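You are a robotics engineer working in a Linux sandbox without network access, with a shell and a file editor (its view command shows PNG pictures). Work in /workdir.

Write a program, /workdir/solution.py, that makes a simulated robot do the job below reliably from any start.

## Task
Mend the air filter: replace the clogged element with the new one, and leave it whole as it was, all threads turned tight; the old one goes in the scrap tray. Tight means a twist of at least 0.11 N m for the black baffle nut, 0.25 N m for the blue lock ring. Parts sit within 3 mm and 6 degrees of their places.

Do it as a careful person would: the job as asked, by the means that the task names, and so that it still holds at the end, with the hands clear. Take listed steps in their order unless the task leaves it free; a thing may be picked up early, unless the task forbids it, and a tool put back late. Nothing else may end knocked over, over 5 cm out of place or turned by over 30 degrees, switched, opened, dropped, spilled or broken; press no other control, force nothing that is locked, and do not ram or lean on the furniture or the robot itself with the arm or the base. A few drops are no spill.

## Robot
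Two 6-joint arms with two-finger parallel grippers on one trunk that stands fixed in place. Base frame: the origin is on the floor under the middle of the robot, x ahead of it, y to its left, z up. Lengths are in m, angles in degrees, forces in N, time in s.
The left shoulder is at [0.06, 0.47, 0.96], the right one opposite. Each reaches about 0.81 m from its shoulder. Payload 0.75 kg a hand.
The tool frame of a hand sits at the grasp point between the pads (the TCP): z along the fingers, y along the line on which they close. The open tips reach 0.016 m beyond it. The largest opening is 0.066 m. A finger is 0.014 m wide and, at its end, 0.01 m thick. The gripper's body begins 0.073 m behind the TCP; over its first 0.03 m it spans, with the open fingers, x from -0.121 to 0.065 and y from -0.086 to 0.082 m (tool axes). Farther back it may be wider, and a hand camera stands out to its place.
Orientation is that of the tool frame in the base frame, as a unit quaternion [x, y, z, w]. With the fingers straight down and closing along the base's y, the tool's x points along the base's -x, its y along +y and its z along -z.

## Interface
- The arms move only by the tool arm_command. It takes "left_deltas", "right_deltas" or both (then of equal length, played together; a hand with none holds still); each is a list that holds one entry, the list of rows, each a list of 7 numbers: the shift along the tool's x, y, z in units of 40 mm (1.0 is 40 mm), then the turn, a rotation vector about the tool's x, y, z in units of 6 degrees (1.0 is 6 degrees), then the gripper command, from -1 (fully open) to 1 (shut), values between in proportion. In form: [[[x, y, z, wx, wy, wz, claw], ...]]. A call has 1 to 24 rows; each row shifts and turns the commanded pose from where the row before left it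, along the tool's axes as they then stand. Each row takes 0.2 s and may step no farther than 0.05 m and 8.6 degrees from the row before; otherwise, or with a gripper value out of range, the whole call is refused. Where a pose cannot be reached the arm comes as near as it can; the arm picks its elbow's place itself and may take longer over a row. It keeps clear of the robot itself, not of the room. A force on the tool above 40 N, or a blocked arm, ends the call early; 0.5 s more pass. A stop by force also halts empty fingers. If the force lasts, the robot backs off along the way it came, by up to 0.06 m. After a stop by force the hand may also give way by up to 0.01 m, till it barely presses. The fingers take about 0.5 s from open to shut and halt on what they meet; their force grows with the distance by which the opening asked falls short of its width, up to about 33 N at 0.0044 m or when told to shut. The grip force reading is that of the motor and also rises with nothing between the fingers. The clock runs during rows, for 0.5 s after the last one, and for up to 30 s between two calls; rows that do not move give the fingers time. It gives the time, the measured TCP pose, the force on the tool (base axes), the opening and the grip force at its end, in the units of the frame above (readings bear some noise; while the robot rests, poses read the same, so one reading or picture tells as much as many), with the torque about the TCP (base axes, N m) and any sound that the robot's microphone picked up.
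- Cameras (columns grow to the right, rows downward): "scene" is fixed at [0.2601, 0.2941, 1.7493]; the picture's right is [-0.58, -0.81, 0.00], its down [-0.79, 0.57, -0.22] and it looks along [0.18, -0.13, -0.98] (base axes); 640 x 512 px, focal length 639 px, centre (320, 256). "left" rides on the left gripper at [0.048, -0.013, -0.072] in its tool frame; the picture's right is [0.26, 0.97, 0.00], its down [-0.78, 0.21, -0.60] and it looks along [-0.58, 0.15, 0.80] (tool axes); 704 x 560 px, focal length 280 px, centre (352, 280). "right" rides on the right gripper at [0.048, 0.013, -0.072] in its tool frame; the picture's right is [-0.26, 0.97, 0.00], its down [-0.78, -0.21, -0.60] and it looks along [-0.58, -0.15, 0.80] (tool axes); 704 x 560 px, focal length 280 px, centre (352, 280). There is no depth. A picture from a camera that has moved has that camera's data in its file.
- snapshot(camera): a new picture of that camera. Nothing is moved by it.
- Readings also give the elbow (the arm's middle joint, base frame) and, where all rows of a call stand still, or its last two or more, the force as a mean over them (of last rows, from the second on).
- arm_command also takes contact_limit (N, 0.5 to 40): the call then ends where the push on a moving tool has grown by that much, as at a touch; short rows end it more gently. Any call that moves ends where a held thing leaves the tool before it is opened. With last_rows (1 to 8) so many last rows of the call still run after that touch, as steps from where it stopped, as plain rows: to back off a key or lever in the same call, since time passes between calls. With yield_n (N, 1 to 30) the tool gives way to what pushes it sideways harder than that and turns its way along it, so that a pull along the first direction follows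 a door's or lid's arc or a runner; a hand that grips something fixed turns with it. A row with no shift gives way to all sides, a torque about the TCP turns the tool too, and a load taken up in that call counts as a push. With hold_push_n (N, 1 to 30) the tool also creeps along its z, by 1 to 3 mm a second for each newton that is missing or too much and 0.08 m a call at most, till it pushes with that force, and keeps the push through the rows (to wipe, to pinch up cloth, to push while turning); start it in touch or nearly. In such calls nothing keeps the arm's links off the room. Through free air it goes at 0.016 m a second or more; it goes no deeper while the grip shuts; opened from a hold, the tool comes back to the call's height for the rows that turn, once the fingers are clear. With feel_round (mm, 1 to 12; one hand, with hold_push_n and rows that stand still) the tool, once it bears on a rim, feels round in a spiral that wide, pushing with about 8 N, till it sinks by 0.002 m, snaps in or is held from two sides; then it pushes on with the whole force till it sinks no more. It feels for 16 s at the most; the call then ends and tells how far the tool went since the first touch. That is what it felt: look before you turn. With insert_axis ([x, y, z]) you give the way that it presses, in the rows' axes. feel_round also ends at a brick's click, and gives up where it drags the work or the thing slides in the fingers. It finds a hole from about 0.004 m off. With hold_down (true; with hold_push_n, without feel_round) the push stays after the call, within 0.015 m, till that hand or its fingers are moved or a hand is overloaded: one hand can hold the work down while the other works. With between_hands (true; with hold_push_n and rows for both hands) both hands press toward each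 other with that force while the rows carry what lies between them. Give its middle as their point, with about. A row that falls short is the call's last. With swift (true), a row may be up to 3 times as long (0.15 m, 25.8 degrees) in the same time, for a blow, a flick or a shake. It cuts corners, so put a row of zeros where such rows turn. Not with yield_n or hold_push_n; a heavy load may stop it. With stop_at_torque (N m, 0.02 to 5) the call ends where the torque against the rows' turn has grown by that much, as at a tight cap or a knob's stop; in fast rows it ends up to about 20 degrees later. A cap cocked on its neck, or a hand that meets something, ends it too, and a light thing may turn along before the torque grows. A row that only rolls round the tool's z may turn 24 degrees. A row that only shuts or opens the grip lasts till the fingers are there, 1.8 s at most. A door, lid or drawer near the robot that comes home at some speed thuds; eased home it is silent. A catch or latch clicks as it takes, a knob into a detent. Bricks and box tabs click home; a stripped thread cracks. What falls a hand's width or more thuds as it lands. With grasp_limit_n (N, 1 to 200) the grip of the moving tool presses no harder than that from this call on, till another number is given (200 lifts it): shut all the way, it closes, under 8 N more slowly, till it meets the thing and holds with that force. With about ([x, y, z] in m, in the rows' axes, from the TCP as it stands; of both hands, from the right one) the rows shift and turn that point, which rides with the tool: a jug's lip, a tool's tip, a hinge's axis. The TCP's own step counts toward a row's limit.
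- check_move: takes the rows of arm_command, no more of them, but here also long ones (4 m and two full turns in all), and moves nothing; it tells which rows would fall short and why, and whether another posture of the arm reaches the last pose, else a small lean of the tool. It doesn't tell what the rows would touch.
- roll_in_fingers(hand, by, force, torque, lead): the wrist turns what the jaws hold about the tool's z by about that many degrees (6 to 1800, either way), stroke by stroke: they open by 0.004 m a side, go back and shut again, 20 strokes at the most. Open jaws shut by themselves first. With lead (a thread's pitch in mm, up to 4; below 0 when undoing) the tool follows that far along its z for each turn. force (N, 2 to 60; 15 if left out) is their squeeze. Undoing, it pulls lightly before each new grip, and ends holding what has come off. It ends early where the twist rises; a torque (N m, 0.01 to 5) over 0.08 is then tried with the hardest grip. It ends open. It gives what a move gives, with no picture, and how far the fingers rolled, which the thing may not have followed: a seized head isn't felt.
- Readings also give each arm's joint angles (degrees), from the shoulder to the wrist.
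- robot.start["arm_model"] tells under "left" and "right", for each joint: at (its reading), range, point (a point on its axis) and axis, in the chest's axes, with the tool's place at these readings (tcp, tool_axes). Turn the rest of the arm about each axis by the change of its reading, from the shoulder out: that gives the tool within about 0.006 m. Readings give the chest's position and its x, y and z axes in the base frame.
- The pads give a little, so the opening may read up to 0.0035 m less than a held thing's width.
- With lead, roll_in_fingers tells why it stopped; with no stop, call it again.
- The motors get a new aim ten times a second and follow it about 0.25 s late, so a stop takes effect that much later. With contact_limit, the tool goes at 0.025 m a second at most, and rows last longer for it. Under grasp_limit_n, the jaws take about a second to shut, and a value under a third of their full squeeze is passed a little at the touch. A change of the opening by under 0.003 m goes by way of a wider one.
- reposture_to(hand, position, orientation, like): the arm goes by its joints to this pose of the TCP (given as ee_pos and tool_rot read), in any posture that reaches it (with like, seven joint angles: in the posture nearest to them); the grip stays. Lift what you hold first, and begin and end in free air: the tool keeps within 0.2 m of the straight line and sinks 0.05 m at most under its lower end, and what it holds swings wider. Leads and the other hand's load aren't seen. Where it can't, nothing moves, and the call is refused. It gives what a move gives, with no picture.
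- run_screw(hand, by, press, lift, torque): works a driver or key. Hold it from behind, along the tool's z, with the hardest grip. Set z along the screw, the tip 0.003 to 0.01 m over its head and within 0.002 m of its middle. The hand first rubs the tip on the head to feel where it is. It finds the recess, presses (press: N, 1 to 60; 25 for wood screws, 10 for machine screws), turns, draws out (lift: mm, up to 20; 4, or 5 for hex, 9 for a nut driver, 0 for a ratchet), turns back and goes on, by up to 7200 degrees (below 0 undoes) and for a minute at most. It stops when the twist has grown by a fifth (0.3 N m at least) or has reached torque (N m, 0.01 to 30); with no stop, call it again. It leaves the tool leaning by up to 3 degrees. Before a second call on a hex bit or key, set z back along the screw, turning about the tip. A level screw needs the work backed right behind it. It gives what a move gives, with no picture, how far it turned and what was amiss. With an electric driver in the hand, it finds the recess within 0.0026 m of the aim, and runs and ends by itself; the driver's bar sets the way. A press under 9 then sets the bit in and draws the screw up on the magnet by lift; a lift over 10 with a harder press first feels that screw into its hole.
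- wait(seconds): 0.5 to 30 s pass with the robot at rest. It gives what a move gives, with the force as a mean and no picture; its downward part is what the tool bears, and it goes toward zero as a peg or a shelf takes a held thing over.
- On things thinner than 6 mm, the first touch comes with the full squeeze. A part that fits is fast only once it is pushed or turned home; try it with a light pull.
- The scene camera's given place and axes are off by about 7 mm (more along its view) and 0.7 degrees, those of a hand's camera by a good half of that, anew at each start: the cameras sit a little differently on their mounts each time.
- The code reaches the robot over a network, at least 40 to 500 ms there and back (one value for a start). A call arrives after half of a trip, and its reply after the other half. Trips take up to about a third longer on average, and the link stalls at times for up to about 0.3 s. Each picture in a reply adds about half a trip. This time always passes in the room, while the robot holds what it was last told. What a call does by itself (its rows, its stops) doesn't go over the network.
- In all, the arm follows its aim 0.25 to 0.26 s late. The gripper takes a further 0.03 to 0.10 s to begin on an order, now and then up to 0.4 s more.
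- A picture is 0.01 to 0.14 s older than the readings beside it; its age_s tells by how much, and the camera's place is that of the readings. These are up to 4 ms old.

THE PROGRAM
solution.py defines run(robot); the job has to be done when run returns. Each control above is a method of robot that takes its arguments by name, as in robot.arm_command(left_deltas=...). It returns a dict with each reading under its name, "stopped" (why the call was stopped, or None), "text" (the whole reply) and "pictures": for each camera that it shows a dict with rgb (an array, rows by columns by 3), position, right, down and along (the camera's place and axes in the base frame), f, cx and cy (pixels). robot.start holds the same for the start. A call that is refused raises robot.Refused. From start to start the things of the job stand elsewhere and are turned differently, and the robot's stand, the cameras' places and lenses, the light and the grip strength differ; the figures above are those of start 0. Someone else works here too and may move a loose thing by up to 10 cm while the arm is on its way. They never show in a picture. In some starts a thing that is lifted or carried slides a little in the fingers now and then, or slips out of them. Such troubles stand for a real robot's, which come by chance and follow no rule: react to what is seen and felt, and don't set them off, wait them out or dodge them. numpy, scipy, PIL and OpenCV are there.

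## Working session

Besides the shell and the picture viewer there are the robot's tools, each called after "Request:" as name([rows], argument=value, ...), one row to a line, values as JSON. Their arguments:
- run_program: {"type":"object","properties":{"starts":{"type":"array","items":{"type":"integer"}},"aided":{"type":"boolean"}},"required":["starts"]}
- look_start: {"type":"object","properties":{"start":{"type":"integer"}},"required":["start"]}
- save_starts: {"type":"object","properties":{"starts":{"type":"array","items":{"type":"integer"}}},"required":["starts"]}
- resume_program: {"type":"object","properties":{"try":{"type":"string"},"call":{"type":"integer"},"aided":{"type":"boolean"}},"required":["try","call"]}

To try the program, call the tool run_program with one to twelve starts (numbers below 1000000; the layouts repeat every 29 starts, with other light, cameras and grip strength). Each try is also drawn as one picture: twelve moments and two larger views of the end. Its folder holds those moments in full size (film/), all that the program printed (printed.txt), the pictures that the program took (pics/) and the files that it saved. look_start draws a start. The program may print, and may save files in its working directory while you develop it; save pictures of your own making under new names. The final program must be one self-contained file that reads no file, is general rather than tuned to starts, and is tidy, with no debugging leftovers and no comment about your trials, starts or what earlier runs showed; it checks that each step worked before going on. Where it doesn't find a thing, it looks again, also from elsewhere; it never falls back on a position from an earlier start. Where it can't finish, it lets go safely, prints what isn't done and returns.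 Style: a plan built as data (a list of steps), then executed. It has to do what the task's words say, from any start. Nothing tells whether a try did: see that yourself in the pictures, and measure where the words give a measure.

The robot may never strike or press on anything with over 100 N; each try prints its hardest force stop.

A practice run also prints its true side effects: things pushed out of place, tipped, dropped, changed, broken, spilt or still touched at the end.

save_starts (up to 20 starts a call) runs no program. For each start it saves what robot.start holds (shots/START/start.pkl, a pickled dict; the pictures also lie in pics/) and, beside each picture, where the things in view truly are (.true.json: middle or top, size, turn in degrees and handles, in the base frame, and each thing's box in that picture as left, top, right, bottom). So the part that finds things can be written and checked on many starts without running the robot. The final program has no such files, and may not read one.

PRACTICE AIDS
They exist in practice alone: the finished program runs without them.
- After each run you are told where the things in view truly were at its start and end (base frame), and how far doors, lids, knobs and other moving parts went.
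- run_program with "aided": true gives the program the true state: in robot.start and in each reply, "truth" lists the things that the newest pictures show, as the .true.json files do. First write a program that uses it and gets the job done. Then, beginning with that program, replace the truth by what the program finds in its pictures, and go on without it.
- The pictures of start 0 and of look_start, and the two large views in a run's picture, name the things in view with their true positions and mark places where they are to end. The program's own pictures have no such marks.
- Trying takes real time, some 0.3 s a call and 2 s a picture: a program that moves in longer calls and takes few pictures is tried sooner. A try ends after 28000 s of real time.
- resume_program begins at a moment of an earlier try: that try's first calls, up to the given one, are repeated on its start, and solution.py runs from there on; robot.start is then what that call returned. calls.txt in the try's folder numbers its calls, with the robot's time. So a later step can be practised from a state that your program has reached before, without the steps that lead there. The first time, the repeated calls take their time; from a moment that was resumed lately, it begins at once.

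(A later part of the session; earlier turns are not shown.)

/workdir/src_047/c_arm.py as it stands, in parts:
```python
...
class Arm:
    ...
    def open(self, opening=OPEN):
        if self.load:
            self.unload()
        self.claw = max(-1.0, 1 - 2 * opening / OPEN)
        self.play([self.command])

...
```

Request:
run_program(starts=[612,613,614,615,616,617,618,619,620,621,622,623])

```text
start 612: the program ran to its end; ended at 961 s after 474 calls; force stops 0; side effects: none; picture: runs/047_start612/film.png
truly, at the start (base frame, m): yellow swirl ring middle [0.465, 0.13, 0.796], turned -90.0 degrees; new element middle [0.353, -0.074, 0.755], turned -121.0 degrees; clear filter bowl middle [0.465, 0.13, 0.831], turned -90.0 degrees; black baffle nut middle [0.465, 0.13, 0.836], turned -90.0 degrees; blue lock ring middle [0.465, 0.13, 0.797], turned -90.0 degrees; clogged element middle [0.465, 0.13, 0.814], turned -90.0 degrees; filter scrap top [0.371, 0.384, 0.744], turned -84.0 degrees; scrap tray middle [0.371, 0.384, 0.754], turned -84.0 degrees
truly, at the end (base frame, m): yellow swirl ring middle [0.465, 0.129, 0.796], turned -89.0 degrees; new element middle [0.465, 0.129, 0.814], turned -121.0 degrees; clear filter bowl middle [0.465, 0.13, 0.831], turned -90.0 degrees; black baffle nut middle [0.465, 0.13, 0.836], turned -17.0 degrees; blue lock ring middle [0.465, 0.13, 0.797], turned -177.0 degrees; clogged element middle [0.371, 0.382, 0.759], turned -60.0 degrees; filter scrap top [0.371, 0.384, 0.744], turned -84.0 degrees; green abrasive flap middle [0.431, -0.444, 0.766], turned 0.0 degrees; scrap tray middle [0.371, 0.384, 0.754], turned -84.0 degrees; blue abrasive flap middle [0.431, -0.49, 0.766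], turned 0.0 degrees; blue abrasive flap middle [0.495, -0.444, 0.766], turned 0.0 degrees; red abrasive flap middle [0.431, -0.536, 0.766], turned 0.0 degrees; red abrasive flap middle [0.495, -0.49, 0.766], turned 0.0 degrees; green abrasive flap middle [0.495, -0.536, 0.766], turned 0.0 degrees; cream flap holder middle [0.495, -0.49, 0.747], turned -90.0 degrees; red abrasive flap middle [0.559, -0.444, 0.766], turned 0.0 degrees
The filter is mended and the clogged element is in the scrap tray.

start 613: the program ran to its end; ended at 929 s after 509 calls; force stops 0; side effects: none; picture: runs/047_start613/film.png
truly, at the start (base frame, m): yellow swirl ring middle [0.415, 0.08, 0.796], turned -90.0 degrees; new element middle [0.466, -0.185, 0.755], turned -86.0 degrees; clear filter bowl middle [0.415, 0.08, 0.831], turned -90.0 degrees; black baffle nut middle [0.415, 0.08, 0.836], turned -90.0 degrees; blue lock ring middle [0.415, 0.08, 0.797], turned -90.0 degrees; clogged element middle [0.415, 0.08, 0.814], turned -90.0 degrees; filter scrap top [0.531, 0.337, 0.744], turned -91.0 degrees
truly, at the end (base frame, m): clogged element middle [0.527, 0.337, 0.759], turned -75.0 degrees; filter scrap top [0.531, 0.337, 0.744], turned -91.0 degrees; green abrasive flap middle [0.381, -0.494, 0.766], turned 0.0 degrees; blue abrasive flap middle [0.445, -0.494, 0.766], turned 0.0 degrees; blue abrasive flap middle [0.381, -0.54, 0.766], turned 0.0 degrees; red abrasive flap middle [0.445, -0.54, 0.766], turned 0.0 degrees; red abrasive flap middle [0.509, -0.494, 0.766], turned 0.0 degrees; red abrasive flap middle [0.381, -0.586, 0.766], turned 0.0 degrees; cream flap holder middle [0.445, -0.54, 0.747], turned -90.0 degrees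; green abrasive flap middle [0.445, -0.586, 0.766], turned 0.0 degrees; scrap tray middle [0.531, 0.337, 0.754], turned -91.0 degrees; green abrasive flap middle [0.509, -0.586, 0.766], turned 0.0 degrees
The filter is mended and the clogged element is in the scrap tray.

start 614: the program ran to its end; ended at 813 s after 462 calls; force stops 0; side effects: none; picture: runs/047_start614/film.png
truly, at the start (base frame, m): yellow swirl ring middle [0.415, 0.08, 0.796], turned -90.0 degrees; new element middle [0.309, -0.058, 0.755], turned 123.0 degrees; clear filter bowl middle [0.415, 0.08, 0.831], turned -90.0 degrees; black baffle nut middle [0.415, 0.08, 0.836], turned -90.0 degrees; blue lock ring middle [0.415, 0.08, 0.797], turned -90.0 degrees; clogged element middle [0.415, 0.08, 0.814], turned -90.0 degrees; filter scrap top [0.378, 0.232, 0.744], turned -83.0 degrees; scrap tray middle [0.378, 0.232, 0.754], turned -83.0 degrees; leaflet middle [0.65, -0.002, 0.873], turned -80.0 degrees
truly, at the end (base frame, m): new element middle [0.415, 0.08, 0.814], turned 123.0 degrees; clear filter bowl middle [0.415, 0.081, 0.831], turned -91.0 degrees; black baffle nut middle [0.415, 0.08, 0.836], turned 81.0 degrees; blue lock ring middle [0.415, 0.08, 0.797], turned 141.0 degrees; clogged element middle [0.379, 0.231, 0.759], turned -60.0 degrees; filter scrap top [0.379, 0.231, 0.744], turned -83.0 degrees; green abrasive flap middle [0.381, -0.494, 0.766], turned 0.0 degrees; blue abrasive flap middle [0.445, -0.494, 0.766], turned 0.0 degrees; blue abrasive flap middle [0.381, -0.54, 0.766], turned 0.0 degrees; red abrasive flap middle [0.445, -0.54, 0.766], turned 0.0 degrees; red abrasive flap middle [0.509, -0.494, 0.766], turned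 0.0 degrees; red abrasive flap middle [0.381, -0.586, 0.766], turned 0.0 degrees; cream flap holder middle [0.445, -0.54, 0.747], turned -90.0 degrees; green abrasive flap middle [0.445, -0.586, 0.766], turned 0.0 degrees; scrap tray middle [0.379, 0.231, 0.754], turned -83.0 degrees; green abrasive flap middle [0.509, -0.586, 0.766], turned 0.0 degrees
The filter is mended and the clogged element is in the scrap tray.

start 615: the program ran to its end; ended at 864 s after 465 calls; force stops 0; side effects: none; picture: runs/047_start615/film.png
truly, at the start (base frame, m): yellow swirl ring middle [0.415, 0.08, 0.796], turned -90.0 degrees; new element middle [0.332, -0.055, 0.755], turned 161.0 degrees; clear filter bowl middle [0.415, 0.08, 0.831], turned -90.0 degrees; black baffle nut middle [0.415, 0.08, 0.836], turned -90.0 degrees; blue lock ring middle [0.415, 0.08, 0.797], turned -90.0 degrees; clogged element middle [0.415, 0.08, 0.814], turned -90.0 degrees; filter scrap top [0.466, 0.288, 0.744], turned -84.0 degrees; scrap tray middle [0.466, 0.288, 0.754], turned -84.0 degrees
truly, at the end (base frame, m): yellow swirl ring middle [0.415, 0.08, 0.796], turned -90.0 degrees; new element middle [0.415, 0.08, 0.814], turned 162.0 degrees; clear filter bowl middle [0.415, 0.08, 0.831], turned -90.0 degrees; black baffle nut middle [0.415, 0.08, 0.836], turned -12.0 degrees; blue lock ring middle [0.415, 0.08, 0.797], turned 73.0 degrees; clogged element middle [0.467, 0.287, 0.759], turned -75.0 degrees; filter scrap top [0.466, 0.288, 0.744], turned -84.0 degrees; green abrasive flap middle [0.381, -0.494, 0.766], turned 0.0 degrees; blue abrasive flap middle [0.445, -0.494, 0.766], turned 0.0 degrees; blue abrasive flap middle [0.381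, -0.54, 0.766], turned 0.0 degrees; red abrasive flap middle [0.445, -0.54, 0.766], turned 0.0 degrees; red abrasive flap middle [0.509, -0.494, 0.766], turned 0.0 degrees; red abrasive flap middle [0.381, -0.586, 0.766], turned 0.0 degrees; cream flap holder middle [0.445, -0.54, 0.747], turned -90.0 degrees; green abrasive flap middle [0.445, -0.586, 0.766], turned 0.0 degrees; scrap tray middle [0.466, 0.288, 0.754], turned -84.0 degrees
The filter is mended and the clogged element is in the scrap tray.

start 616: the program ran to its end; ended at 959 s after 504 calls; force stops 0; side effects: none; picture: runs/047_start616/film.png
truly, at the start (base frame, m): yellow swirl ring middle [0.365, 0.13, 0.796], turned -90.0 degrees; new element middle [0.416, -0.126, 0.755], turned 41.0 degrees; clear filter bowl middle [0.365, 0.13, 0.831], turned -90.0 degrees; black baffle nut middle [0.365, 0.13, 0.836], turned -90.0 degrees; blue lock ring middle [0.365, 0.13, 0.797], turned -90.0 degrees; clogged element middle [0.365, 0.13, 0.814], turned -90.0 degrees; filter scrap top [0.379, 0.403, 0.744], turned -88.0 degrees; leaflet middle [0.71, 0.033, 0.873], turned -107.0 degrees; scrap tray middle [0.379, 0.403, 0.754], turned -88.0 degrees
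truly, at the end (base frame, m): clear filter bowl middle [0.365, 0.131, 0.831], turned -90.0 degrees; black baffle nut middle [0.365, 0.13, 0.836], turned 27.0 degrees; blue lock ring middle [0.365, 0.13, 0.797], turned 144.0 degrees; clogged element middle [0.383, 0.402, 0.759], turned -59.0 degrees; filter scrap top [0.379, 0.403, 0.744], turned -88.0 degrees; green abrasive flap middle [0.331, -0.444, 0.766], turned 0.0 degrees; blue abrasive flap middle [0.395, -0.444, 0.766], turned 0.0 degrees; blue abrasive flap middle [0.331, -0.49, 0.766], turned 0.0 degrees; red abrasive flap middle [0.395, -0.49, 0.766], turned 0.0 degrees; scrap tray middle [0.379, 0.403, 0.754], turned -88.0 degrees; red abrasive flap middle [0.459, -0.444, 0.766], turned 0.0 degrees; red abrasive flap middle [0.331, -0.536, 0.766], turned 0.0 degrees; blue abrasive flap middle [0.459, -0.49, 0.766], turned 0.0 degrees; green abrasive flap middle [0.395, -0.536, 0.766], turned 0.0 degrees; cream flap holder middle [0.395, -0.49, 0.747], turned -90.0 degrees; green abrasive flap middle [0.459, -0.536, 0.766], turned 0.0 degrees
The filter is mended and the clogged element is in the scrap tray.

start 617: the program ran to its end; ended at 942 s after 459 calls; force stops 0; side effects: none; picture: runs/047_start617/film.png
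truly, at the start (base frame, m): yellow swirl ring middle [0.415, 0.08, 0.796], turned -90.0 degrees; new element middle [0.354, -0.076, 0.755], turned -37.0 degrees; clear filter bowl middle [0.415, 0.08, 0.831], turned -90.0 degrees; black baffle nut middle [0.415, 0.08, 0.836], turned -90.0 degrees; blue lock ring middle [0.415, 0.08, 0.797], turned -90.0 degrees; clogged element middle [0.415, 0.08, 0.814], turned -90.0 degrees; filter scrap top [0.331, 0.371, 0.744], turned -89.0 degrees; scrap tray middle [0.331, 0.371, 0.754], turned -89.0 degrees; leaflet middle [0.631, 0.037, 0.873], turned -72.0 degrees
truly, at the end (base frame, m): yellow swirl ring middle [0.416, 0.08, 0.796], turned -90.0 degrees; new element middle [0.415, 0.08, 0.814], turned -38.0 degrees; clear filter bowl middle [0.415, 0.08, 0.831], turned -90.0 degrees; black baffle nut middle [0.415, 0.08, 0.836], turned 3.0 degrees; blue lock ring middle [0.415, 0.08, 0.797], turned 142.0 degrees; clogged element middle [0.334, 0.37, 0.759], turned -29.0 degrees; filter scrap top [0.331, 0.371, 0.744], turned -89.0 degrees; scrap tray middle [0.331, 0.371, 0.754], turned -89.0 degrees; green abrasive flap middle [0.381, -0.494, 0.766], turned 0.0 degrees; blue abrasive flap middle [0.445, -0.494, 0.766], turned 0.0 degrees; blue abrasive flap middle [0.381, -0.54, 0.766], turned 0.0 degrees; red abrasive flap middle [0.445, -0.54, 0.766], turned 0.0 degrees; red abrasive flap middle [0.509, -0.494, 0.766], turned 0.0 degrees; red abrasive flap middle [0.381, -0.586, 0.766], turned 0.0 degrees; cream flap holder middle [0.445, -0.54, 0.747], turned -90.0 degrees; green abrasive flap middle [0.445, -0.586, 0.766], turned 0.0 degrees
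The filter is mended and the clogged element is in the scrap tray.

start 618: the program ran to its end; ended at 903 s after 492 calls; force stops 0; side effects: none; picture: runs/047_start618/film.png
truly, at the start (base frame, m): yellow swirl ring middle [0.415, 0.13, 0.796], turned -90.0 degrees; new element middle [0.4, -0.127, 0.755], turned -93.0 degrees; clear filter bowl middle [0.415, 0.13, 0.831], turned -90.0 degrees; black baffle nut middle [0.415, 0.13, 0.836], turned -90.0 degrees; blue lock ring middle [0.415, 0.13, 0.797], turned -90.0 degrees; clogged element middle [0.415, 0.13, 0.814], turned -90.0 degrees; filter scrap top [0.344, 0.374, 0.744], turned -78.0 degrees; scrap tray middle [0.344, 0.374, 0.754], turned -78.0 degrees; leaflet middle [0.682, 0.245, 0.873], turned -111.0 degrees
truly, at the end (base frame, m): yellow swirl ring middle [0.415, 0.13, 0.796], turned -90.0 degrees; new element middle [0.415, 0.13, 0.814], turned -92.0 degrees; clear filter bowl middle [0.415, 0.13, 0.831], turned -88.0 degrees; black baffle nut middle [0.415, 0.13, 0.836], turned -11.0 degrees; blue lock ring middle [0.415, 0.13, 0.797], turned 72.0 degrees; clogged element middle [0.343, 0.373, 0.759], turned -60.0 degrees; filter scrap top [0.344, 0.374, 0.744], turned -78.0 degrees; green abrasive flap middle [0.381, -0.444, 0.766], turned 0.0 degrees; blue abrasive flap middle [0.381, -0.49, 0.766], turned 0.0 degrees; scrap tray middle [0.344, 0.374, 0.754], turned -78.0 degrees; blue abrasive flap middle [0.445, -0.444, 0.766], turned 0.0 degrees; red abrasive flap middle [0.445, -0.49, 0.766], turned 0.0 degrees; red abrasive flap middle [0.381, -0.536, 0.766], turned 0.0 degrees; green abrasive flap middle [0.445, -0.536, 0.766], turned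 0.0 degrees; cream flap holder middle [0.445, -0.49, 0.747], turned -90.0 degrees; red abrasive flap middle [0.509, -0.444, 0.766], turned 0.0 degrees
The filter is mended and the clogged element is in the scrap tray.

start 619: the program ran to its end; ended at 794 s after 468 calls; force stops 0; side effects: none; picture: runs/047_start619/film.png
truly, at the start (base frame, m): yellow swirl ring middle [0.315, 0.08, 0.796], turned -90.0 degrees; new element middle [0.377, 0.182, 0.755], turned -170.0 degrees; clear filter bowl middle [0.315, 0.08, 0.831], turned -90.0 degrees; black baffle nut middle [0.315, 0.08, 0.836], turned -90.0 degrees; blue lock ring middle [0.315, 0.08, 0.797], turned -90.0 degrees; clogged element middle [0.315, 0.08, 0.814], turned -90.0 degrees; filter scrap top [0.397, 0.345, 0.744], turned -78.0 degrees; red abrasive flap middle [0.409, -0.494, 0.766], turned 0.0 degrees; blue abrasive flap middle [0.345, -0.494, 0.766], turned 0.0 degrees; blue abrasive flap middle [0.409, -0.54, 0.766], turned 0.0 degrees; red abrasive flap middle [0.345, -0.54, 0.766], turned 0.0 degrees; green abrasive flap middle [0.281, -0.494, 0.766], turned 0.0 degrees; green abrasive flap middle [0.409, -0.586, 0.766], turned 0.0 degrees; green abrasive flap middle [0.345, -0.586, 0.766], turned 0.0 degrees; blue abrasive flap middle [0.281, -0.54, 0.766], turned 0.0 degrees; cream flap holder middle [0.345, -0.54, 0.747], turned -90.0 degrees
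truly, at the end (base frame, m): clear filter bowl middle [0.315, 0.079, 0.831], turned -90.0 degrees; black baffle nut middle [0.315, 0.08, 0.836], turned 101.0 degrees; blue lock ring middle [0.315, 0.08, 0.797], turned 152.0 degrees; clogged element middle [0.4, 0.343, 0.759], turned -45.0 degrees; filter scrap top [0.397, 0.345, 0.744], turned -78.0 degrees; blue abrasive flap middle [0.345, -0.494, 0.766], turned 0.0 degrees; red abrasive flap middle [0.409, -0.494, 0.766], turned 0.0 degrees; scrap tray middle [0.397, 0.345, 0.754], turned -78.0 degrees; green abrasive flap middle [0.281, -0.494, 0.766], turned 0.0 degrees; red abrasive flap middle [0.345, -0.54, 0.766], turned 0.0 degrees; blue abrasive flap middle [0.409, -0.54, 0.766], turned 0.0 degrees; blue abrasive flap middle [0.281, -0.54, 0.766], turned 0.0 degrees; cream flap holder middle [0.345, -0.54, 0.747], turned -90.0 degrees; green abrasive flap middle [0.345, -0.586, 0.766], turned 0.0 degrees; green abrasive flap middle [0.409, -0.586, 0.766], turned 0.0 degrees; red abrasive flap middle [0.281, -0.586, 0.766], turned 0.0 degrees
The filter is mended and the clogged element is in the scrap tray.

start 620: the program ran to its end; ended at 984 s after 474 calls; force stops 0; side effects: none; picture: runs/047_start620/film.png
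truly, at the start (base frame, m): yellow swirl ring middle [0.415, 0.18, 0.796], turned -90.0 degrees; new element middle [0.403, -0.086, 0.755], turned -47.0 degrees; clear filter bowl middle [0.415, 0.18, 0.831], turned -90.0 degrees; black baffle nut middle [0.415, 0.18, 0.836], turned -90.0 degrees; blue lock ring middle [0.415, 0.18, 0.797], turned -90.0 degrees; clogged element middle [0.415, 0.18, 0.814], turned -90.0 degrees; filter scrap top [0.481, 0.361, 0.744], turned -90.0 degrees; scrap tray middle [0.481, 0.361, 0.754], turned -90.0 degrees; leaflet middle [0.744, 0.094, 0.873], turned -107.0 degrees; green abrasive flap middle [0.381, -0.394, 0.766], turned 0.0 degrees
truly, at the end (base frame, m): yellow swirl ring middle [0.415, 0.18, 0.796], turned -90.0 degrees; new element middle [0.415, 0.18, 0.814], turned -47.0 degrees; clear filter bowl middle [0.415, 0.18, 0.831], turned -91.0 degrees; black baffle nut middle [0.415, 0.18, 0.836], turned 8.0 degrees; blue lock ring middle [0.415, 0.18, 0.797], turned 142.0 degrees; clogged element middle [0.481, 0.359, 0.759], turned -45.0 degrees; filter scrap top [0.481, 0.361, 0.744], turned -90.0 degrees; green abrasive flap middle [0.381, -0.394, 0.766], turned 0.0 degrees; blue abrasive flap middle [0.381, -0.44, 0.766], turned 0.0 degrees; red abrasive flap middle [0.381, -0.486, 0.766], turned 0.0 degrees; blue abrasive flap middle [0.445, -0.394, 0.766], turned 0.0 degrees; red abrasive flap middle [0.445, -0.44, 0.766], turned 0.0 degrees; green abrasive flap middle [0.445, -0.486, 0.766], turned 0.0 degrees; cream flap holder middle [0.445, -0.44, 0.747], turned -90.0 degrees; red abrasive flap middle [0.509, -0.394, 0.766], turned 0.0 degrees; blue abrasive flap middle [0.509, -0.44, 0.766],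 turned 0.0 degrees
The filter is mended and the clogged element is in the scrap tray.

start 621: the program ran to its end; ended at 765 s after 453 calls; force stops 0; side effects: none; picture: runs/047_start621/film.png
truly, at the start (base frame, m): yellow swirl ring middle [0.315, 0.08, 0.796], turned -90.0 degrees; new element middle [0.407, 0.06, 0.755], turned 43.0 degrees; clear filter bowl middle [0.315, 0.08, 0.831], turned -90.0 degrees; black baffle nut middle [0.315, 0.08, 0.836], turned -90.0 degrees; blue lock ring middle [0.315, 0.08, 0.797], turned -90.0 degrees; clogged element middle [0.315, 0.08, 0.814], turned -90.0 degrees; filter scrap top [0.376, 0.272, 0.744], turned -70.0 degrees; scrap tray middle [0.376, 0.272, 0.754], turned -70.0 degrees; leaflet middle [0.642, -0.049, 0.873], turned -108.0 degrees
truly, at the end (base frame, m): yellow swirl ring middle [0.315, 0.08, 0.796], turned -90.0 degrees; new element middle [0.315, 0.08, 0.814], turned 43.0 degrees; clear filter bowl middle [0.315, 0.08, 0.831], turned -90.0 degrees; black baffle nut middle [0.315, 0.08, 0.836], turned -10.0 degrees; blue lock ring middle [0.315, 0.08, 0.797], turned 88.0 degrees; clogged element middle [0.376, 0.271, 0.759], turned -44.0 degrees; filter scrap top [0.376, 0.272, 0.744], turned -70.0 degrees; blue abrasive flap middle [0.345, -0.494, 0.766], turned 0.0 degrees; red abrasive flap middle [0.409, -0.494, 0.766], turned 0.0 degrees; green abrasive flap middle [0.281, -0.494, 0.766], turned 0.0 degrees; red abrasive flap middle [0.345, -0.54, 0.766], turned 0.0 degrees; blue abrasive flap middle [0.409, -0.54, 0.766], turned 0.0 degrees; blue abrasive flap middle [0.281, -0.54, 0.766], turned 0.0 degrees; cream flap holder middle [0.345,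 -0.54, 0.747], turned -90.0 degrees; scrap tray middle [0.376, 0.272, 0.754], turned -70.0 degrees; green abrasive flap middle [0.345, -0.586, 0.766], turned 0.0 degrees
The filter is mended and the clogged element is in the scrap tray.

start 622: the program ran to its end; ended at 850 s after 496 calls; force stops 0; side effects: none; picture: runs/047_start622/film.png
truly, at the start (base frame, m): yellow swirl ring middle [0.365, 0.08, 0.796], turned -90.0 degrees; new element middle [0.292, -0.081, 0.755], turned -171.0 degrees; clear filter bowl middle [0.365, 0.08, 0.831], turned -90.0 degrees; black baffle nut middle [0.365, 0.08, 0.836], turned -90.0 degrees; blue lock ring middle [0.365, 0.08, 0.797], turned -90.0 degrees; clogged element middle [0.365, 0.08, 0.814], turned -90.0 degrees; filter scrap top [0.38, 0.316, 0.744], turned -121.0 degrees; scrap tray middle [0.38, 0.316, 0.754], turned -121.0 degrees
truly, at the end (base frame, m): clogged element middle [0.382, 0.313, 0.759], turned -75.0 degrees; filter scrap top [0.38, 0.316, 0.744], turned -121.0 degrees; green abrasive flap middle [0.331, -0.494, 0.766], turned 0.0 degrees; blue abrasive flap middle [0.395, -0.494, 0.766], turned 0.0 degrees; red abrasive flap middle [0.459, -0.494, 0.766], turned 0.0 degrees; scrap tray middle [0.38, 0.316, 0.754], turned -121.0 degrees; blue abrasive flap middle [0.331, -0.54, 0.766], turned 0.0 degrees; red abrasive flap middle [0.395, -0.54, 0.766], turned 0.0 degrees; blue abrasive flap middle [0.459, -0.54, 0.766], turned 0.0 degrees; cream flap holder middle [0.395, -0.54, 0.747], turned -90.0 degrees; red abrasive flap middle [0.331, -0.586, 0.766], turned 0.0 degrees; green abrasive flap middle [0.395, -0.586, 0.766], turned 0.0 degrees;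 green abrasive flap middle [0.459, -0.586, 0.766], turned 0.0 degrees
The filter is mended and the clogged element is in the scrap tray.

start 623: the program ran to its end; ended at 740 s after 424 calls; force stops 0; side effects: none; picture: runs/047_start623/film.png
truly, at the start (base frame, m): yellow swirl ring middle [0.415, 0.13, 0.796], turned -90.0 degrees; new element middle [0.375, 0.04, 0.755], turned 125.0 degrees; clear filter bowl middle [0.415, 0.13, 0.831], turned -90.0 degrees; black baffle nut middle [0.415, 0.13, 0.836], turned -90.0 degrees; blue lock ring middle [0.415, 0.13, 0.797], turned -90.0 degrees; clogged element middle [0.415, 0.13, 0.814], turned -90.0 degrees; filter scrap top [0.497, 0.355, 0.744], turned -97.0 degrees
truly, at the end (base frame, m): clear filter bowl middle [0.416, 0.13, 0.831], turned -91.0 degrees; black baffle nut middle [0.415, 0.13, 0.836], turned 31.0 degrees; blue lock ring middle [0.415, 0.13, 0.797], turned 120.0 degrees; clogged element middle [0.499, 0.352, 0.759], turned -59.0 degrees; filter scrap top [0.497, 0.355, 0.744], turned -97.0 degrees; green abrasive flap middle [0.381, -0.444, 0.766], turned 0.0 degrees; blue abrasive flap middle [0.381, -0.49, 0.766], turned 0.0 degrees; blue abrasive flap middle [0.445, -0.444, 0.766], turned 0.0 degrees; red abrasive flap middle [0.445, -0.49, 0.766], turned 0.0 degrees; red abrasive flap middle [0.381, -0.536, 0.766], turned 0.0 degrees; green abrasive flap middle [0.445, -0.536, 0.766], turned 0.0 degrees; cream flap holder middle [0.445, -0.49, 0.747], turned -90.0 degrees; red abrasive flap middle [0.509, -0.444, 0.766], turned 0.0 degrees; blue abrasive flap middle [0.509, -0.49, 0.766], turned 0.0 degrees; scrap tray middle [0.497, 0.355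, 0.754], turned -97.0 degrees; green abrasive flap middle [0.509, -0.536, 0.766], turned 0.0 degrees
The filter is mended and the clogged element is in the scrap tray.
```

```bash
cd /workdir; md5sum solution.py dev/solution_047.py; wc solution.py; ls runs/047_start613 runs/047_start613/pics | tail -30; ls runs/047_start622/pics | tail
```

```text
6f609e071ff9766e3ba0a48e99691119  solution.py
6f609e071ff9766e3ba0a48e99691119  dev/solution_047.py
 1499  8572 71046 solution.py
481_left.json
481_left.png
488_left.json
488_left.png
491_left.json
491_left.png
497_left.json
497_left.png
499_left.json
499_left.png
502_left.json
502_left.png
506_left.json
506_left.png
510_left.json
510_left.png
513_left.json
513_left.png
515_left.json
515_left.png
526_left.json
526_left.png
533_left.json
533_left.png
542_left.json
542_left.png
560_left.json
560_left.png
561_left.json
561_left.png
515_left.json
515_left.png
521_left.json
521_left.png
527_left.json
527_left.png
546_left.json
546_left.png
547_left.json
547_left.png
```

```bash
cd /workdir; cat solution.py | sed -n 1,420p
```

```text
"""Mend the air filter: open it, scrap the clogged element, fit the new one and screw it all tight.

Things are found by fitting their outlines to the pictures of the hand cameras. The same pictures show
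the filter's plate, against which each arm's true place is kept up to date. PLAN, at the end, lists the steps.
"""

import itertools
import math
from dataclasses import dataclass

import cv2
import numpy as np
from scipy import ndimage
from scipy.spatial.transform import Rotation

inv = np.linalg.inv
norm = np.linalg.norm
UP = np.array([0.0, 0.0, 1.0])
JOINTS = [0, 1, 3, 4, 5, 6]      # the third of the seven readings is a dummy
TIP = 0.016                      # the fingertips reach this far beyond the TCP
OPEN = 0.066
TRUNK_FRONT = 0.17               # the robot's own body reaches this far ahead
BENCH_HEIGHTS = np.arange(0.68, 0.81, 0.03)      # the levels at which the filter is sought
RING_SEAT = 0.0494
BOLTS = [(x, y, 0) for x in (-0.039, 0.039) for y in (-0.059, 0.059)]        # at the corners of the filter's plate
BENCH_GREEN = np.array([108, 137, 116], np.float32)


class Trouble(Exception):
    """A step did not work out."""


# ---------------------------------------------------------------- geometry

def frame(rotation=None, origin=(0, 0, 0)):
    pose = np.eye(4)
    pose[:3, 3] = origin
    if rotation is not None:
        pose[:3, :3] = rotation
    return pose


def turned(vector):
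    """Rotation matrix of a rotation vector in degrees."""
    return cv2.Rodrigues(np.radians(np.asarray(vector, float)))[0]


def turn_of(matrix):
    return Rotation.from_matrix(matrix).as_rotvec(degrees=True)


def apply(pose, points):
    return np.asarray(points) @ pose[:3, :3].T + pose[:3, 3]


def unit(vector):
    return vector / np.maximum(norm(vector, axis=-1, keepdims=True), 1e-12)


def excess(value, limit):
    return np.maximum(value - limit, 0.0)


def wrap(degrees):
    return (degrees + 180) % 360 - 180


def standing(position, yaw=0.0):
    return frame(turned((0, 0, yaw)), position)


def pointing_down(position, yaw):
    """Tool pose with the fingers straight down; at yaw 0 they close along y."""
    return frame(turned((0, 0, yaw)) @ np.diag([-1.0, 1.0, -1.0]), position)


def yaw_of(tool):
    return math.degrees(math.atan2(-tool[0, 1], tool[1, 1]))


def tilt_of(pose):
    return math.degrees(math.acos(np.clip(pose[2, 2], -1, 1)))


def raised(pose, height):
    return frame(origin=height * UP) @ pose


def tipped(pose, vector):
    """The pose turned about its own origin by a rotation vector in the outer axes."""
    return frame(turned(vector) @ pose[:3, :3], pose[:3, 3])


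def difference(a, b):
    """Shift (m) and turn (rad) that take pose a to pose b, in a's axes."""
    step = inv(a) @ b
    return np.r_[step[:3, 3], np.radians(turn_of(step[:3, :3]))]


def moved(pose, step):
    return pose @ frame(turned(np.degrees(step[3:])), step[:3])


# ---------------------------------------------------------------- pictures

def is_bench(rgb):
    red, green, blue = cv2.split(cv2.blur(rgb, (3, 3)))
    level = (red + green + blue) / 3 + 10
    return (green - (red + blue) / 2 > 0.1 * level) & (green - red > 0.09 * level) & (level > 45)


class View:
    """A picture, balanced on the bench's green, with its camera's pose.

    channel holds the images in which edges are sought, colour the masks by which things are spotted.
    """

    def __init__(self, picture):
        self.rgb = np.asarray(picture["rgb"])
        self.f, self.centre = picture["f"], np.array([picture["cx"], picture["cy"]])
        axes = np.stack([picture["right"], picture["down"], picture["along"]], 1)
        self.pose = frame(Rotation.from_matrix(axes).as_matrix(), picture["position"])
        self.blind = np.zeros(self.rgb.shape[:2], bool)
        rgb = self.rgb.astype(np.float32)
        bench = is_bench(rgb)
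        if bench.mean() > 0.02:
            rgb *= BENCH_GREEN / np.median(rgb[bench], 0)
            bench = is_bench(rgb)
        red, green, blue = cv2.split(rgb)
        light = (red + green + blue) / 3
        share = 110 / (light + 10)
        self.channel = {
            "any": rgb * 0.6,
            "dark": -light,
            "grey": ((red + blue) / 2 - green) * share,
            "blue": (blue - (red + green) / 2) * share,
            "yellow": (np.minimum(red, green) - blue) * share,
        }
        self.channel["black"] = self.channel["grey"] - light
        neutral = ~bench & (abs(red - blue) * share < 22)
        masks = {
            "green": bench,
            "white": neutral & (light > 110),
            "black": neutral & (light < 110),
            "brown": ((red - green) * share > 14) & (light < 100) & (self.channel["yellow"] < 48),
            "blue": self.channel["blue"] > 25,
            "yellow": self.channel["yellow"] > 48,
        }
        self.colour = {name: mask.astype(np.float32) for name, mask in masks.items()}

    def pixels(self, points):
        """Pixels of points given in the camera's frame."""
        return self.centre + self.f * points[..., :2] / np.maximum(points[..., 2:], 1e-3)

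    def project(self, points):
        return self.pixels(apply(inv(self.pose), points))

    def on_level(self, pixel, height):
        """Where the ray through a pixel meets the level plane at that height."""
        ray = self.pose[:3, :3] @ np.r_[(np.asarray(pixel) - self.centre) / self.f, 1]
        return self.pose[:3, 3] + ray * (height - self.pose[2, 3]) / min(ray[2], -1e-3)

    def sees(self, pixels):
        rows, columns = self.blind.shape
        u, v = pixels[..., 0], pixels[..., 1]
        inside = (u > 3) & (v > 3) & (u < columns - 3) & (v < rows - 3)
        return inside & ~self.blind[np.clip(v, 0, rows - 1).astype(int), np.clip(u, 0, columns - 1).astype(int)]

    def sample(self, image, pixels):
        flat = (pixels.reshape(len(pixels), -1, 2) - 0.5).astype(np.float32)
        values = cv2.remap(image, flat[..., 0], flat[..., 1], cv2.INTER_LINEAR, borderMode=cv2.BORDER_REPLICATE)
        return values.reshape(pixels.shape[:-1] + image.shape[2:])


# An outline is (points, tangents, outward directions). A model maps the camera's place, in the
# thing's own frame, to a list of (channel, outline); the channel falls off in the outward direction.

def segment(start, end, outward, count):
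    start, end = np.array(start, float), np.array(end, float)
    along = (np.arange(count)[:, None] + 0.5) / count
    return start + along * (end - start), np.tile(unit(end - start), (count, 1)), np.tile(outward, (count, 1)) * 1.0


def circle(radius, height, count):
    angle = np.arange(count) * 2 * np.pi / count
    out = np.stack([np.cos(angle), np.sin(angle), 0 * angle], 1)
    return out * radius + height * UP, np.cross(UP, out), out


def joined(*outlines):
    return tuple(np.concatenate(column) for column in zip(*outlines))


def where(outline, keep):
    return tuple(column[keep] for column in outline)


def facing(outline, eye):
    return ((eye - outline[0]) * outline[2]).sum(1) > 0


def cylinder(eye, radius, low, high, count):
    """The silhouette of a cylinder that stands on the z axis."""
    pieces = []
    for height, sign in ((low, -1), (high, 1)):
        rim = circle(radius, height, count)
        points, tangents, outward = where(rim, facing(rim, eye) != (sign * (eye[2] - height) > 0))
        pieces.append((points, tangents, unit(outward + sign * UP)))
    if norm(eye[:2]) > 1.2 * radius:
        for sign in (-1, 1):
            angle = math.atan2(eye[1], eye[0]) + sign * math.acos(radius / norm(eye[:2]))
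            out = np.array([math.cos(angle), math.sin(angle), 0])
            pieces.append(segment(out * radius + low * UP, out * radius + high * UP, out,
                                  math.ceil(count * (high - low) / (10 * radius))))
    return joined(*pieces)


def visible(eye, outline, columns, beyond=0.0):
    """The part of an outline that no column (radius, low, high) hides; with beyond 1, nor backs."""
    points = outline[0]
    hidden = np.zeros(len(points), bool)
    ray = eye - points
    rise = np.where(abs(ray[:, 2]) < 1e-6, 1e-6, ray[:, 2])
    nearest = -(points[:, :2] * ray[:, :2]).sum(1) / np.maximum((ray[:, :2] ** 2).sum(1), 1e-12)
    for radius, low, high in columns:
        first, last = np.sort(np.clip([(low - points[:, 2]) / rise, (high - points[:, 2]) / rise], -beyond, 1), 0)
        closest = points[:, :2] + np.clip(nearest, first, last)[:, None] * ray[:, :2]
        hidden |= (norm(closest, axis=1) < radius) & (last > first)
    return where(outline, ~hidden)


def silhouette(eye, columns, count):
    return joined(*[visible(eye, cylinder(eye, *column, count), [other for other in columns if other != column], 1.0)
                    for column in columns])


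def find_edges(view, channel, pixels, normals, reach):
    """Offsets along the normals to the strongest nearby fall of a channel, and where one was found."""
    steps = np.arange(-reach - 1.5, reach + 1.51, 0.5)
    sideways = normals[:, ::-1] * (-1, 1)
    probes = (pixels[:, None, None] + steps[:, None, None] * normals[:, None, None]
              + np.array([-1, 0, 1])[:, None] * sideways[:, None, None])
    profile = view.sample(view.channel[channel], probes).mean(2)
    fall, steps = profile[:, :-4] - profile[:, 4:], steps[2:-2]
    if channel == "any":
        fall = np.sqrt(8 * norm(fall, axis=2))
    peak = (fall[:, 1:-1] >= fall[:, :-2]) & (fall[:, 1:-1] > fall[:, 2:])
    score = np.where(peak, (fall * np.exp(-0.5 * (steps / (0.8 * reach + 1)) ** 2))[:, 1:-1], -1e9)
    row, best = np.arange(len(pixels)), score.argmax(1) + 1
    before, top, after = fall[row, best - 1], fall[row, best], fall[row, best + 1]
    offset = steps[best] + 0.25 * (before - after) / np.minimum(before - 2 * top + after, -1e-6)
    return offset, peak[row, best - 1] & (top > 5)


def outline_in(view, relative, outline):
    """The pixels and outward normals of an outline's part that the view shows, and its points."""
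    points, tangents, outward = outline
    pixels = view.pixels(apply(relative, points))
    normals = unit(view.pixels(apply(relative, points + 1e-4 * tangents)) - pixels)[:, ::-1] * (1, -1)
    normals *= np.sign(((view.pixels(apply(relative, points + 1e-4 * outward)) - pixels) * normals).sum(1))[:, None]
    keep = view.sees(pixels)
    return pixels[keep], normals[keep], points[keep]


class Fit:
    """The pose at which a model's outlines lie on a picture's edges.

    spread is how far (m, m, m, rad, rad, rad in the thing's own axes) the pose may lie from the
    guess. Of the outline's points in view, count were found and missing were not; support is the share found.
    """

    def __init__(self, view, model, guess, spread, reaches=(6, 4, 2.5, 2)):
        camera = inv(view.pose)
        prior = np.diag((0.4 / np.asarray(spread, float)) ** 2)
        self.pose, self.information = guess, np.zeros((6, 6))
        self.support, self.count, self.missing = 0.0, 0, 0
        for reach in reaches:
            relative, found, shown = camera @ self.pose, [], 0
            for channel, outline in model(inv(relative)[:3, 3]):
                pixels, normals, points = outline_in(view, relative, outline)
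                if len(pixels):
                    offset, good = find_edges(view, channel, pixels, normals, reach)
                    found.append(where((points, pixels + offset[:, None] * normals, normals), good))
                    shown += len(pixels)
            if not found:
                return
            points, edges, normals = joined(*found)
            for turn in range(5):
                relative = camera @ self.pose
                seen = apply(relative, points)
                miss = ((view.pixels(seen) - edges) * normals).sum(1)
                depth = np.maximum(seen[:, 2:], 1e-3)
                slope = view.f / depth * np.c_[normals, -(normals * seen[:, :2] / depth).sum(1)] @ relative[:3, :3]
                jacobian = np.c_[slope, np.cross(points, slope)]
                weight = (1 + (miss / max(0.6, 0.6 * reach * 0.6 ** turn)) ** 2) ** -2
                self.information = jacobian.T @ (jacobian * weight[:, None])
                pull = jacobian.T @ (weight * miss) + prior @ difference(guess, self.pose)
                self.pose = moved(self.pose, -np.linalg.solve(self.information + prior, pull))
            self.count = int((abs(miss) < np.maximum(1.0, 0.0005 * view.f / depth[:, 0])).sum())
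            self.support, self.missing = self.count / shown, shown - self.count


def sweep(view, model, guess, span, step, yaws=(0,), band=0.003):
    """The level shift and turn of a guess at which the model's outlines show the most contrast."""
    line = np.arange(-span, span + 1e-9, step)
    shifts = np.array([(x, y, 0) for x in line for y in line])
    blur = max(0.6, 0.4 * step * view.f / norm(guess[:3, 3] - view.pose[:3, 3]))
    smooth, best = {}, (-np.inf, guess)
    for yaw in yaws:
        pose = frame(turned((0, 0, yaw)) @ guess[:3, :3], guess[:3, 3])
        score = np.zeros(len(shifts))
        for channel, outline in model(apply(inv(pose), view.pose[:3, 3])):
            points, _, outward = where(outline, slice(None, None, 3))
            if len(points) == 0 or channel == "any":
                continue
            if channel not in smooth:
                smooth[channel] = cv2.GaussianBlur(view.channel[channel], (0, 0), blur)
            inner, outer = (view.project(apply(pose, points + sign * band * outward) + shifts[:, None])
                            for sign in (-1, 1))
            contrast = view.sample(smooth[channel], inner) - view.sample(smooth[channel], outer)
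            score += (np.clip(contrast, -20, 20) * view.sees(outer) * view.sees(inner)).sum(1)
        if score.max() > best[0]:
            best = score.max(), frame(origin=shifts[score.argmax()]) @ pose
    return best[1]


# ---------------------------------------------------------------- shapes

def finger_model(opening):
    """The three straight edges of each finger's silhouette, in the tool frame."""
    lines = []
    for side in (-1, 1):
        heel = np.array([-0.0022, side * opening / 2, TIP])
        back = np.array([-0.362, side * 0.1, -1])
        shoulder = np.array([0.0077, side * (opening / 2 + 0.0019), TIP])
        ridge = np.array([0.198, side * 0.44, -1])
        lines += [segment(heel + (0.0015, 0, 0), heel + (0.0088, 0, 0), (0, 0, 1), 14),
                  segment(heel + 0.002 * back, heel + 0.04 * back, (-1, 0, 0), 40),
                  segment(shoulder + 0.003 * ridge, shoulder + 0.02 * ridge, (1, 0, 0), 30)]
    return lambda eye: [("dark", joined(*lines))]


def finger_hulls(opening):
    """Convex pieces, in the tool frame, that enclose what a hand's camera sees of its fingers."""
    pieces = []
    for side in (-1, 1):
        corners = [(-0.0022, 0, TIP), (0.0081, 0, TIP), (0.0081, 0.002, TIP), (-0.0022, 0.002, TIP),
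                   (-0.024, 0.006, -0.044), (0.02, 0.006, -0.044), (0.02, 0.029, -0.044), (-0.024, 0.029, -0.044)]
        pieces.append(np.array([(x, side * (opening / 2 + y), z) for x, y, z in corners]))
    return pieces


def base_model(columns):
    """The filter's plate and bolts, z up from the bench; columns are what stands on its axis."""
    corners = [(0.05, -0.07), (0.05, 0.07), (-0.05, 0.07), (-0.05, -0.07)]
    outward = [(1, 0, 0), (0, 1, 0), (-1, 0, 0), (0, -1, 0)]
    plate = joined(*[segment((*corners[k], 0.008), (*corners[(k + 1) % 4], 0.008), outward[k], 40) for k in range(4)])
    columns = [(0.041, 0, 0.048), (0.027, 0.04, 0.061), *columns]

    def model(eye):
        bolts = []
        for place in BOLTS:
            points, tangents, out = cylinder(eye - place, 0.0048, 0.0093, 0.0132, 20)
            bolts.append((points + place, tangents, out))
        return [("grey", visible(eye, plate, columns)), ("dark", visible(eye, joined(*bolts), columns))]
    return model


def hand_points(opening):
    """Points, in the tool frame, on the parts of a hand that could meet something."""
    points = [(x, y, -0.073) for x in np.linspace(-0.121, 0.065, 11) for y in (-0.03, 0, 0.03)]
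    points += [(x, y, -0.073) for x in (-0.035, 0, 0.035) for y in np.linspace(-0.086, 0.086, 9)]
    for back in (0, 0.015, 0.03, 0.045, 0.06):
        points += [(x * (0.007 + 0.25 * back), side * (opening / 2 + y), TIP - back)
                   for x in (-1, 1) for y in (0, 0.008 + 0.4 * back) for side in (-1, 1)]
    return np.array(points)


# Round things are stacks of columns (radius, low, high), z up from the middle of the underside.
ELEMENT = [(0.01245, 0.0, 0.0297)]
NUT = [(0.0138, 0.0, 0.0035), (0.0112, 0.0035, 0.0152)]
RING = [(0.0293, 0.0, 0.0166)]
BOWL = [(0.0185, 0.0166, 0.066)]
DRAIN = [(0.0047, 0.068, 0.078), (0.0033, 0.078, 0.0805)]


def element_model(eye, channel="grey"):
    radius, low, high = ELEMENT[0]
    parts = [(channel, silhouette(eye, ELEMENT, 64))]
    for end, sign in ((low, -1), (high, 1)):
        if sign * (eye[2] - end) > 0.3 * norm(eye[:2]):
            rim = circle(radius, end, 64)
            parts.append(("any", joined(where(rim, facing(rim, eye)), circle(0.0072, end, 48))))
    return parts


def close_element_model(eye):
    return element_model(eye, "any")


def nut_model(eye, channel="black"):
    parts = [(channel, silhouette(eye, NUT, 64))]
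    if abs(eye[2]) > 0.5 * norm(eye[:2]):
        parts.append(("dark", circle(0.0033, NUT[1][2] * (eye[2] > 0), 16)))
    return parts


def close_nut_model(eye):
    return nut_model(eye, "dark")


def ring_model(eye):
    parts = [("blue", visible(eye, silhouette(eye, RING, 96), [(0.021, 0.0176, 0.07)] + DRAIN))]
    if eye[2] > 0.5 * norm(eye[:2]):
        lip = circle(0.0192, RING[0][2], 48)
        points, tangents, outward = where(lip, facing(lip, eye))
        parts.append(("blue", (points, tangents, -outward)))
    return parts
```

```bash
cd /workdir; ls runs/047_start613 runs/047_start613/film; python3 -c "
from PIL import Image
ims=[Image.open(p).convert('RGB') for p in ['runs/047_start613/pics/560_left.png','runs/047_start613/pics/561_left.png','runs/047_start622/pics/546_left.png','runs/047_start622/pics/547_left.png']]
W=Image.new('RGB',(1408,1120))
for i,m in enumerate(ims): W.paste(m,((i%2)*704,(i//2)*560))
W.save('/tmp/end613_622.png')
"; cat runs/047_start613/printed.txt; cat runs/047_start622/printed.txt
```

```text
runs/047_start613:
calls.txt
film
film.png
pics
printed.txt
solution.py

runs/047_start613/film:
00_0s.png
01_43s.png
02_69s.png
03_108s.png
04_154s.png
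05_222s.png
06_281s.png
07_393s.png
08_546s.png
09_717s.png
10_796s.png
11_929s.png
The filter is mended and the clogged element is in the scrap tray.
The filter is mended and the clogged element is in the scrap tray.
```

View /tmp/end613_622.png

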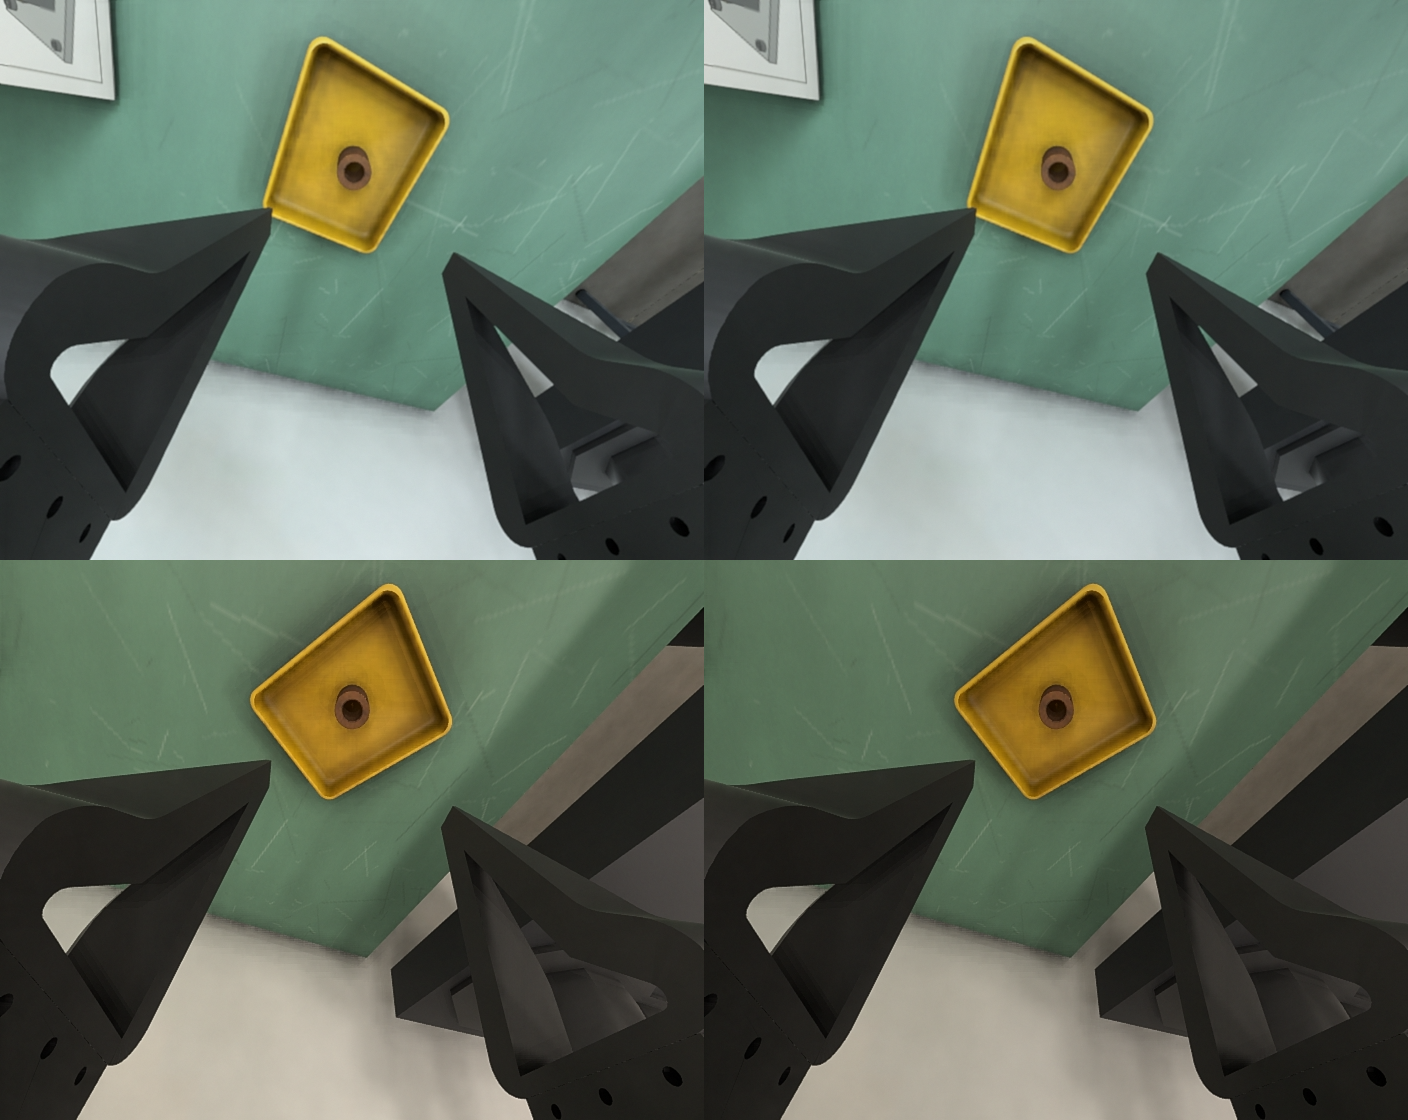

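```bash
cd /workdir; ls runs/047_start613/pics/*.png | tail -22 | xargs -n1 basename | tr '\n' ' '; echo; ls runs/047_start622/pics/*.png | tail -22 | xargs -n1 basename | tr '\n' ' '; tail -45 runs/047_start613/calls.txt | cut -c1-200; python3 -c "
from PIL import Image
import glob
a=sorted(glob.glob('runs/047_start613/pics/*.png'))[-4:-2]+sorted(glob.glob('runs/047_start622/pics/*.png'))[-4:-2]
ims=[Image.open(p).convert('RGB') for p in a]
W=Image.new('RGB',(1408,1120))
for i,m in enumerate(ims): W.paste(m,((i%2)*704,(i//2)*560))
W.save('/tmp/end613_622b.png')
"
```

```text
423_left.png 430_left.png 437_left.png 443_left.png 450_left.png 470_left.png 473_left.png 481_left.png 488_left.png 491_left.png 497_left.png 499_left.png 502_left.png 506_left.png 510_left.png 513_left.png 515_left.png 526_left.png 533_left.png 542_left.png 560_left.png 561_left.png 
419_left.png 425_left.png 432_left.png 440_left.png 461_left.png 464_left.png 468_left.png 471_left.png 474_left.png 479_left.png 482_left.png 488_left.png 492_left.png 495_left.png 497_left.png 499_left.png 507_left.png 515_left.png 521_left.png 527_left.png 546_left.png 547_left.png 465 846.6 s arm_command
466 848.0 s arm_command
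467 849.7 s arm_command
468 851.4 s arm_command
469 853.1 s arm_command
470 854.6 s arm_command
471 858.7 s arm_command
472 859.9 s arm_command
473 863.5 s arm_command
474 863.7 s snapshot
475 865.4 s arm_command
476 867.1 s arm_command
477 868.8 s arm_command
478 874.1 s arm_command
479 875.1 s arm_command
480 878.8 s arm_command
481 879.0 s snapshot
482 881.0 s arm_command
483 882.6 s arm_command
484 884.3 s arm_command
485 885.8 s arm_command
486 890.2 s arm_command
487 891.3 s arm_command
488 895.0 s arm_command
489 895.2 s snapshot
490 897.3 s arm_command
491 898.9 s arm_command
492 900.4 s arm_command
493 902.0 s arm_command
494 903.4 s arm_command
495 904.9 s arm_command
496 906.4 s arm_command
497 908.0 s arm_command
498 909.4 s arm_command
499 910.6 s arm_command
500 911.9 s arm_command
501 913.2 s arm_command
502 914.5 s arm_command
503 916.0 s arm_command
504 917.4 s arm_command
505 920.3 s arm_command
506 923.6 s arm_command
507 923.8 s snapshot
508 924.2 s snapshot
509 929.0 s arm_command
```

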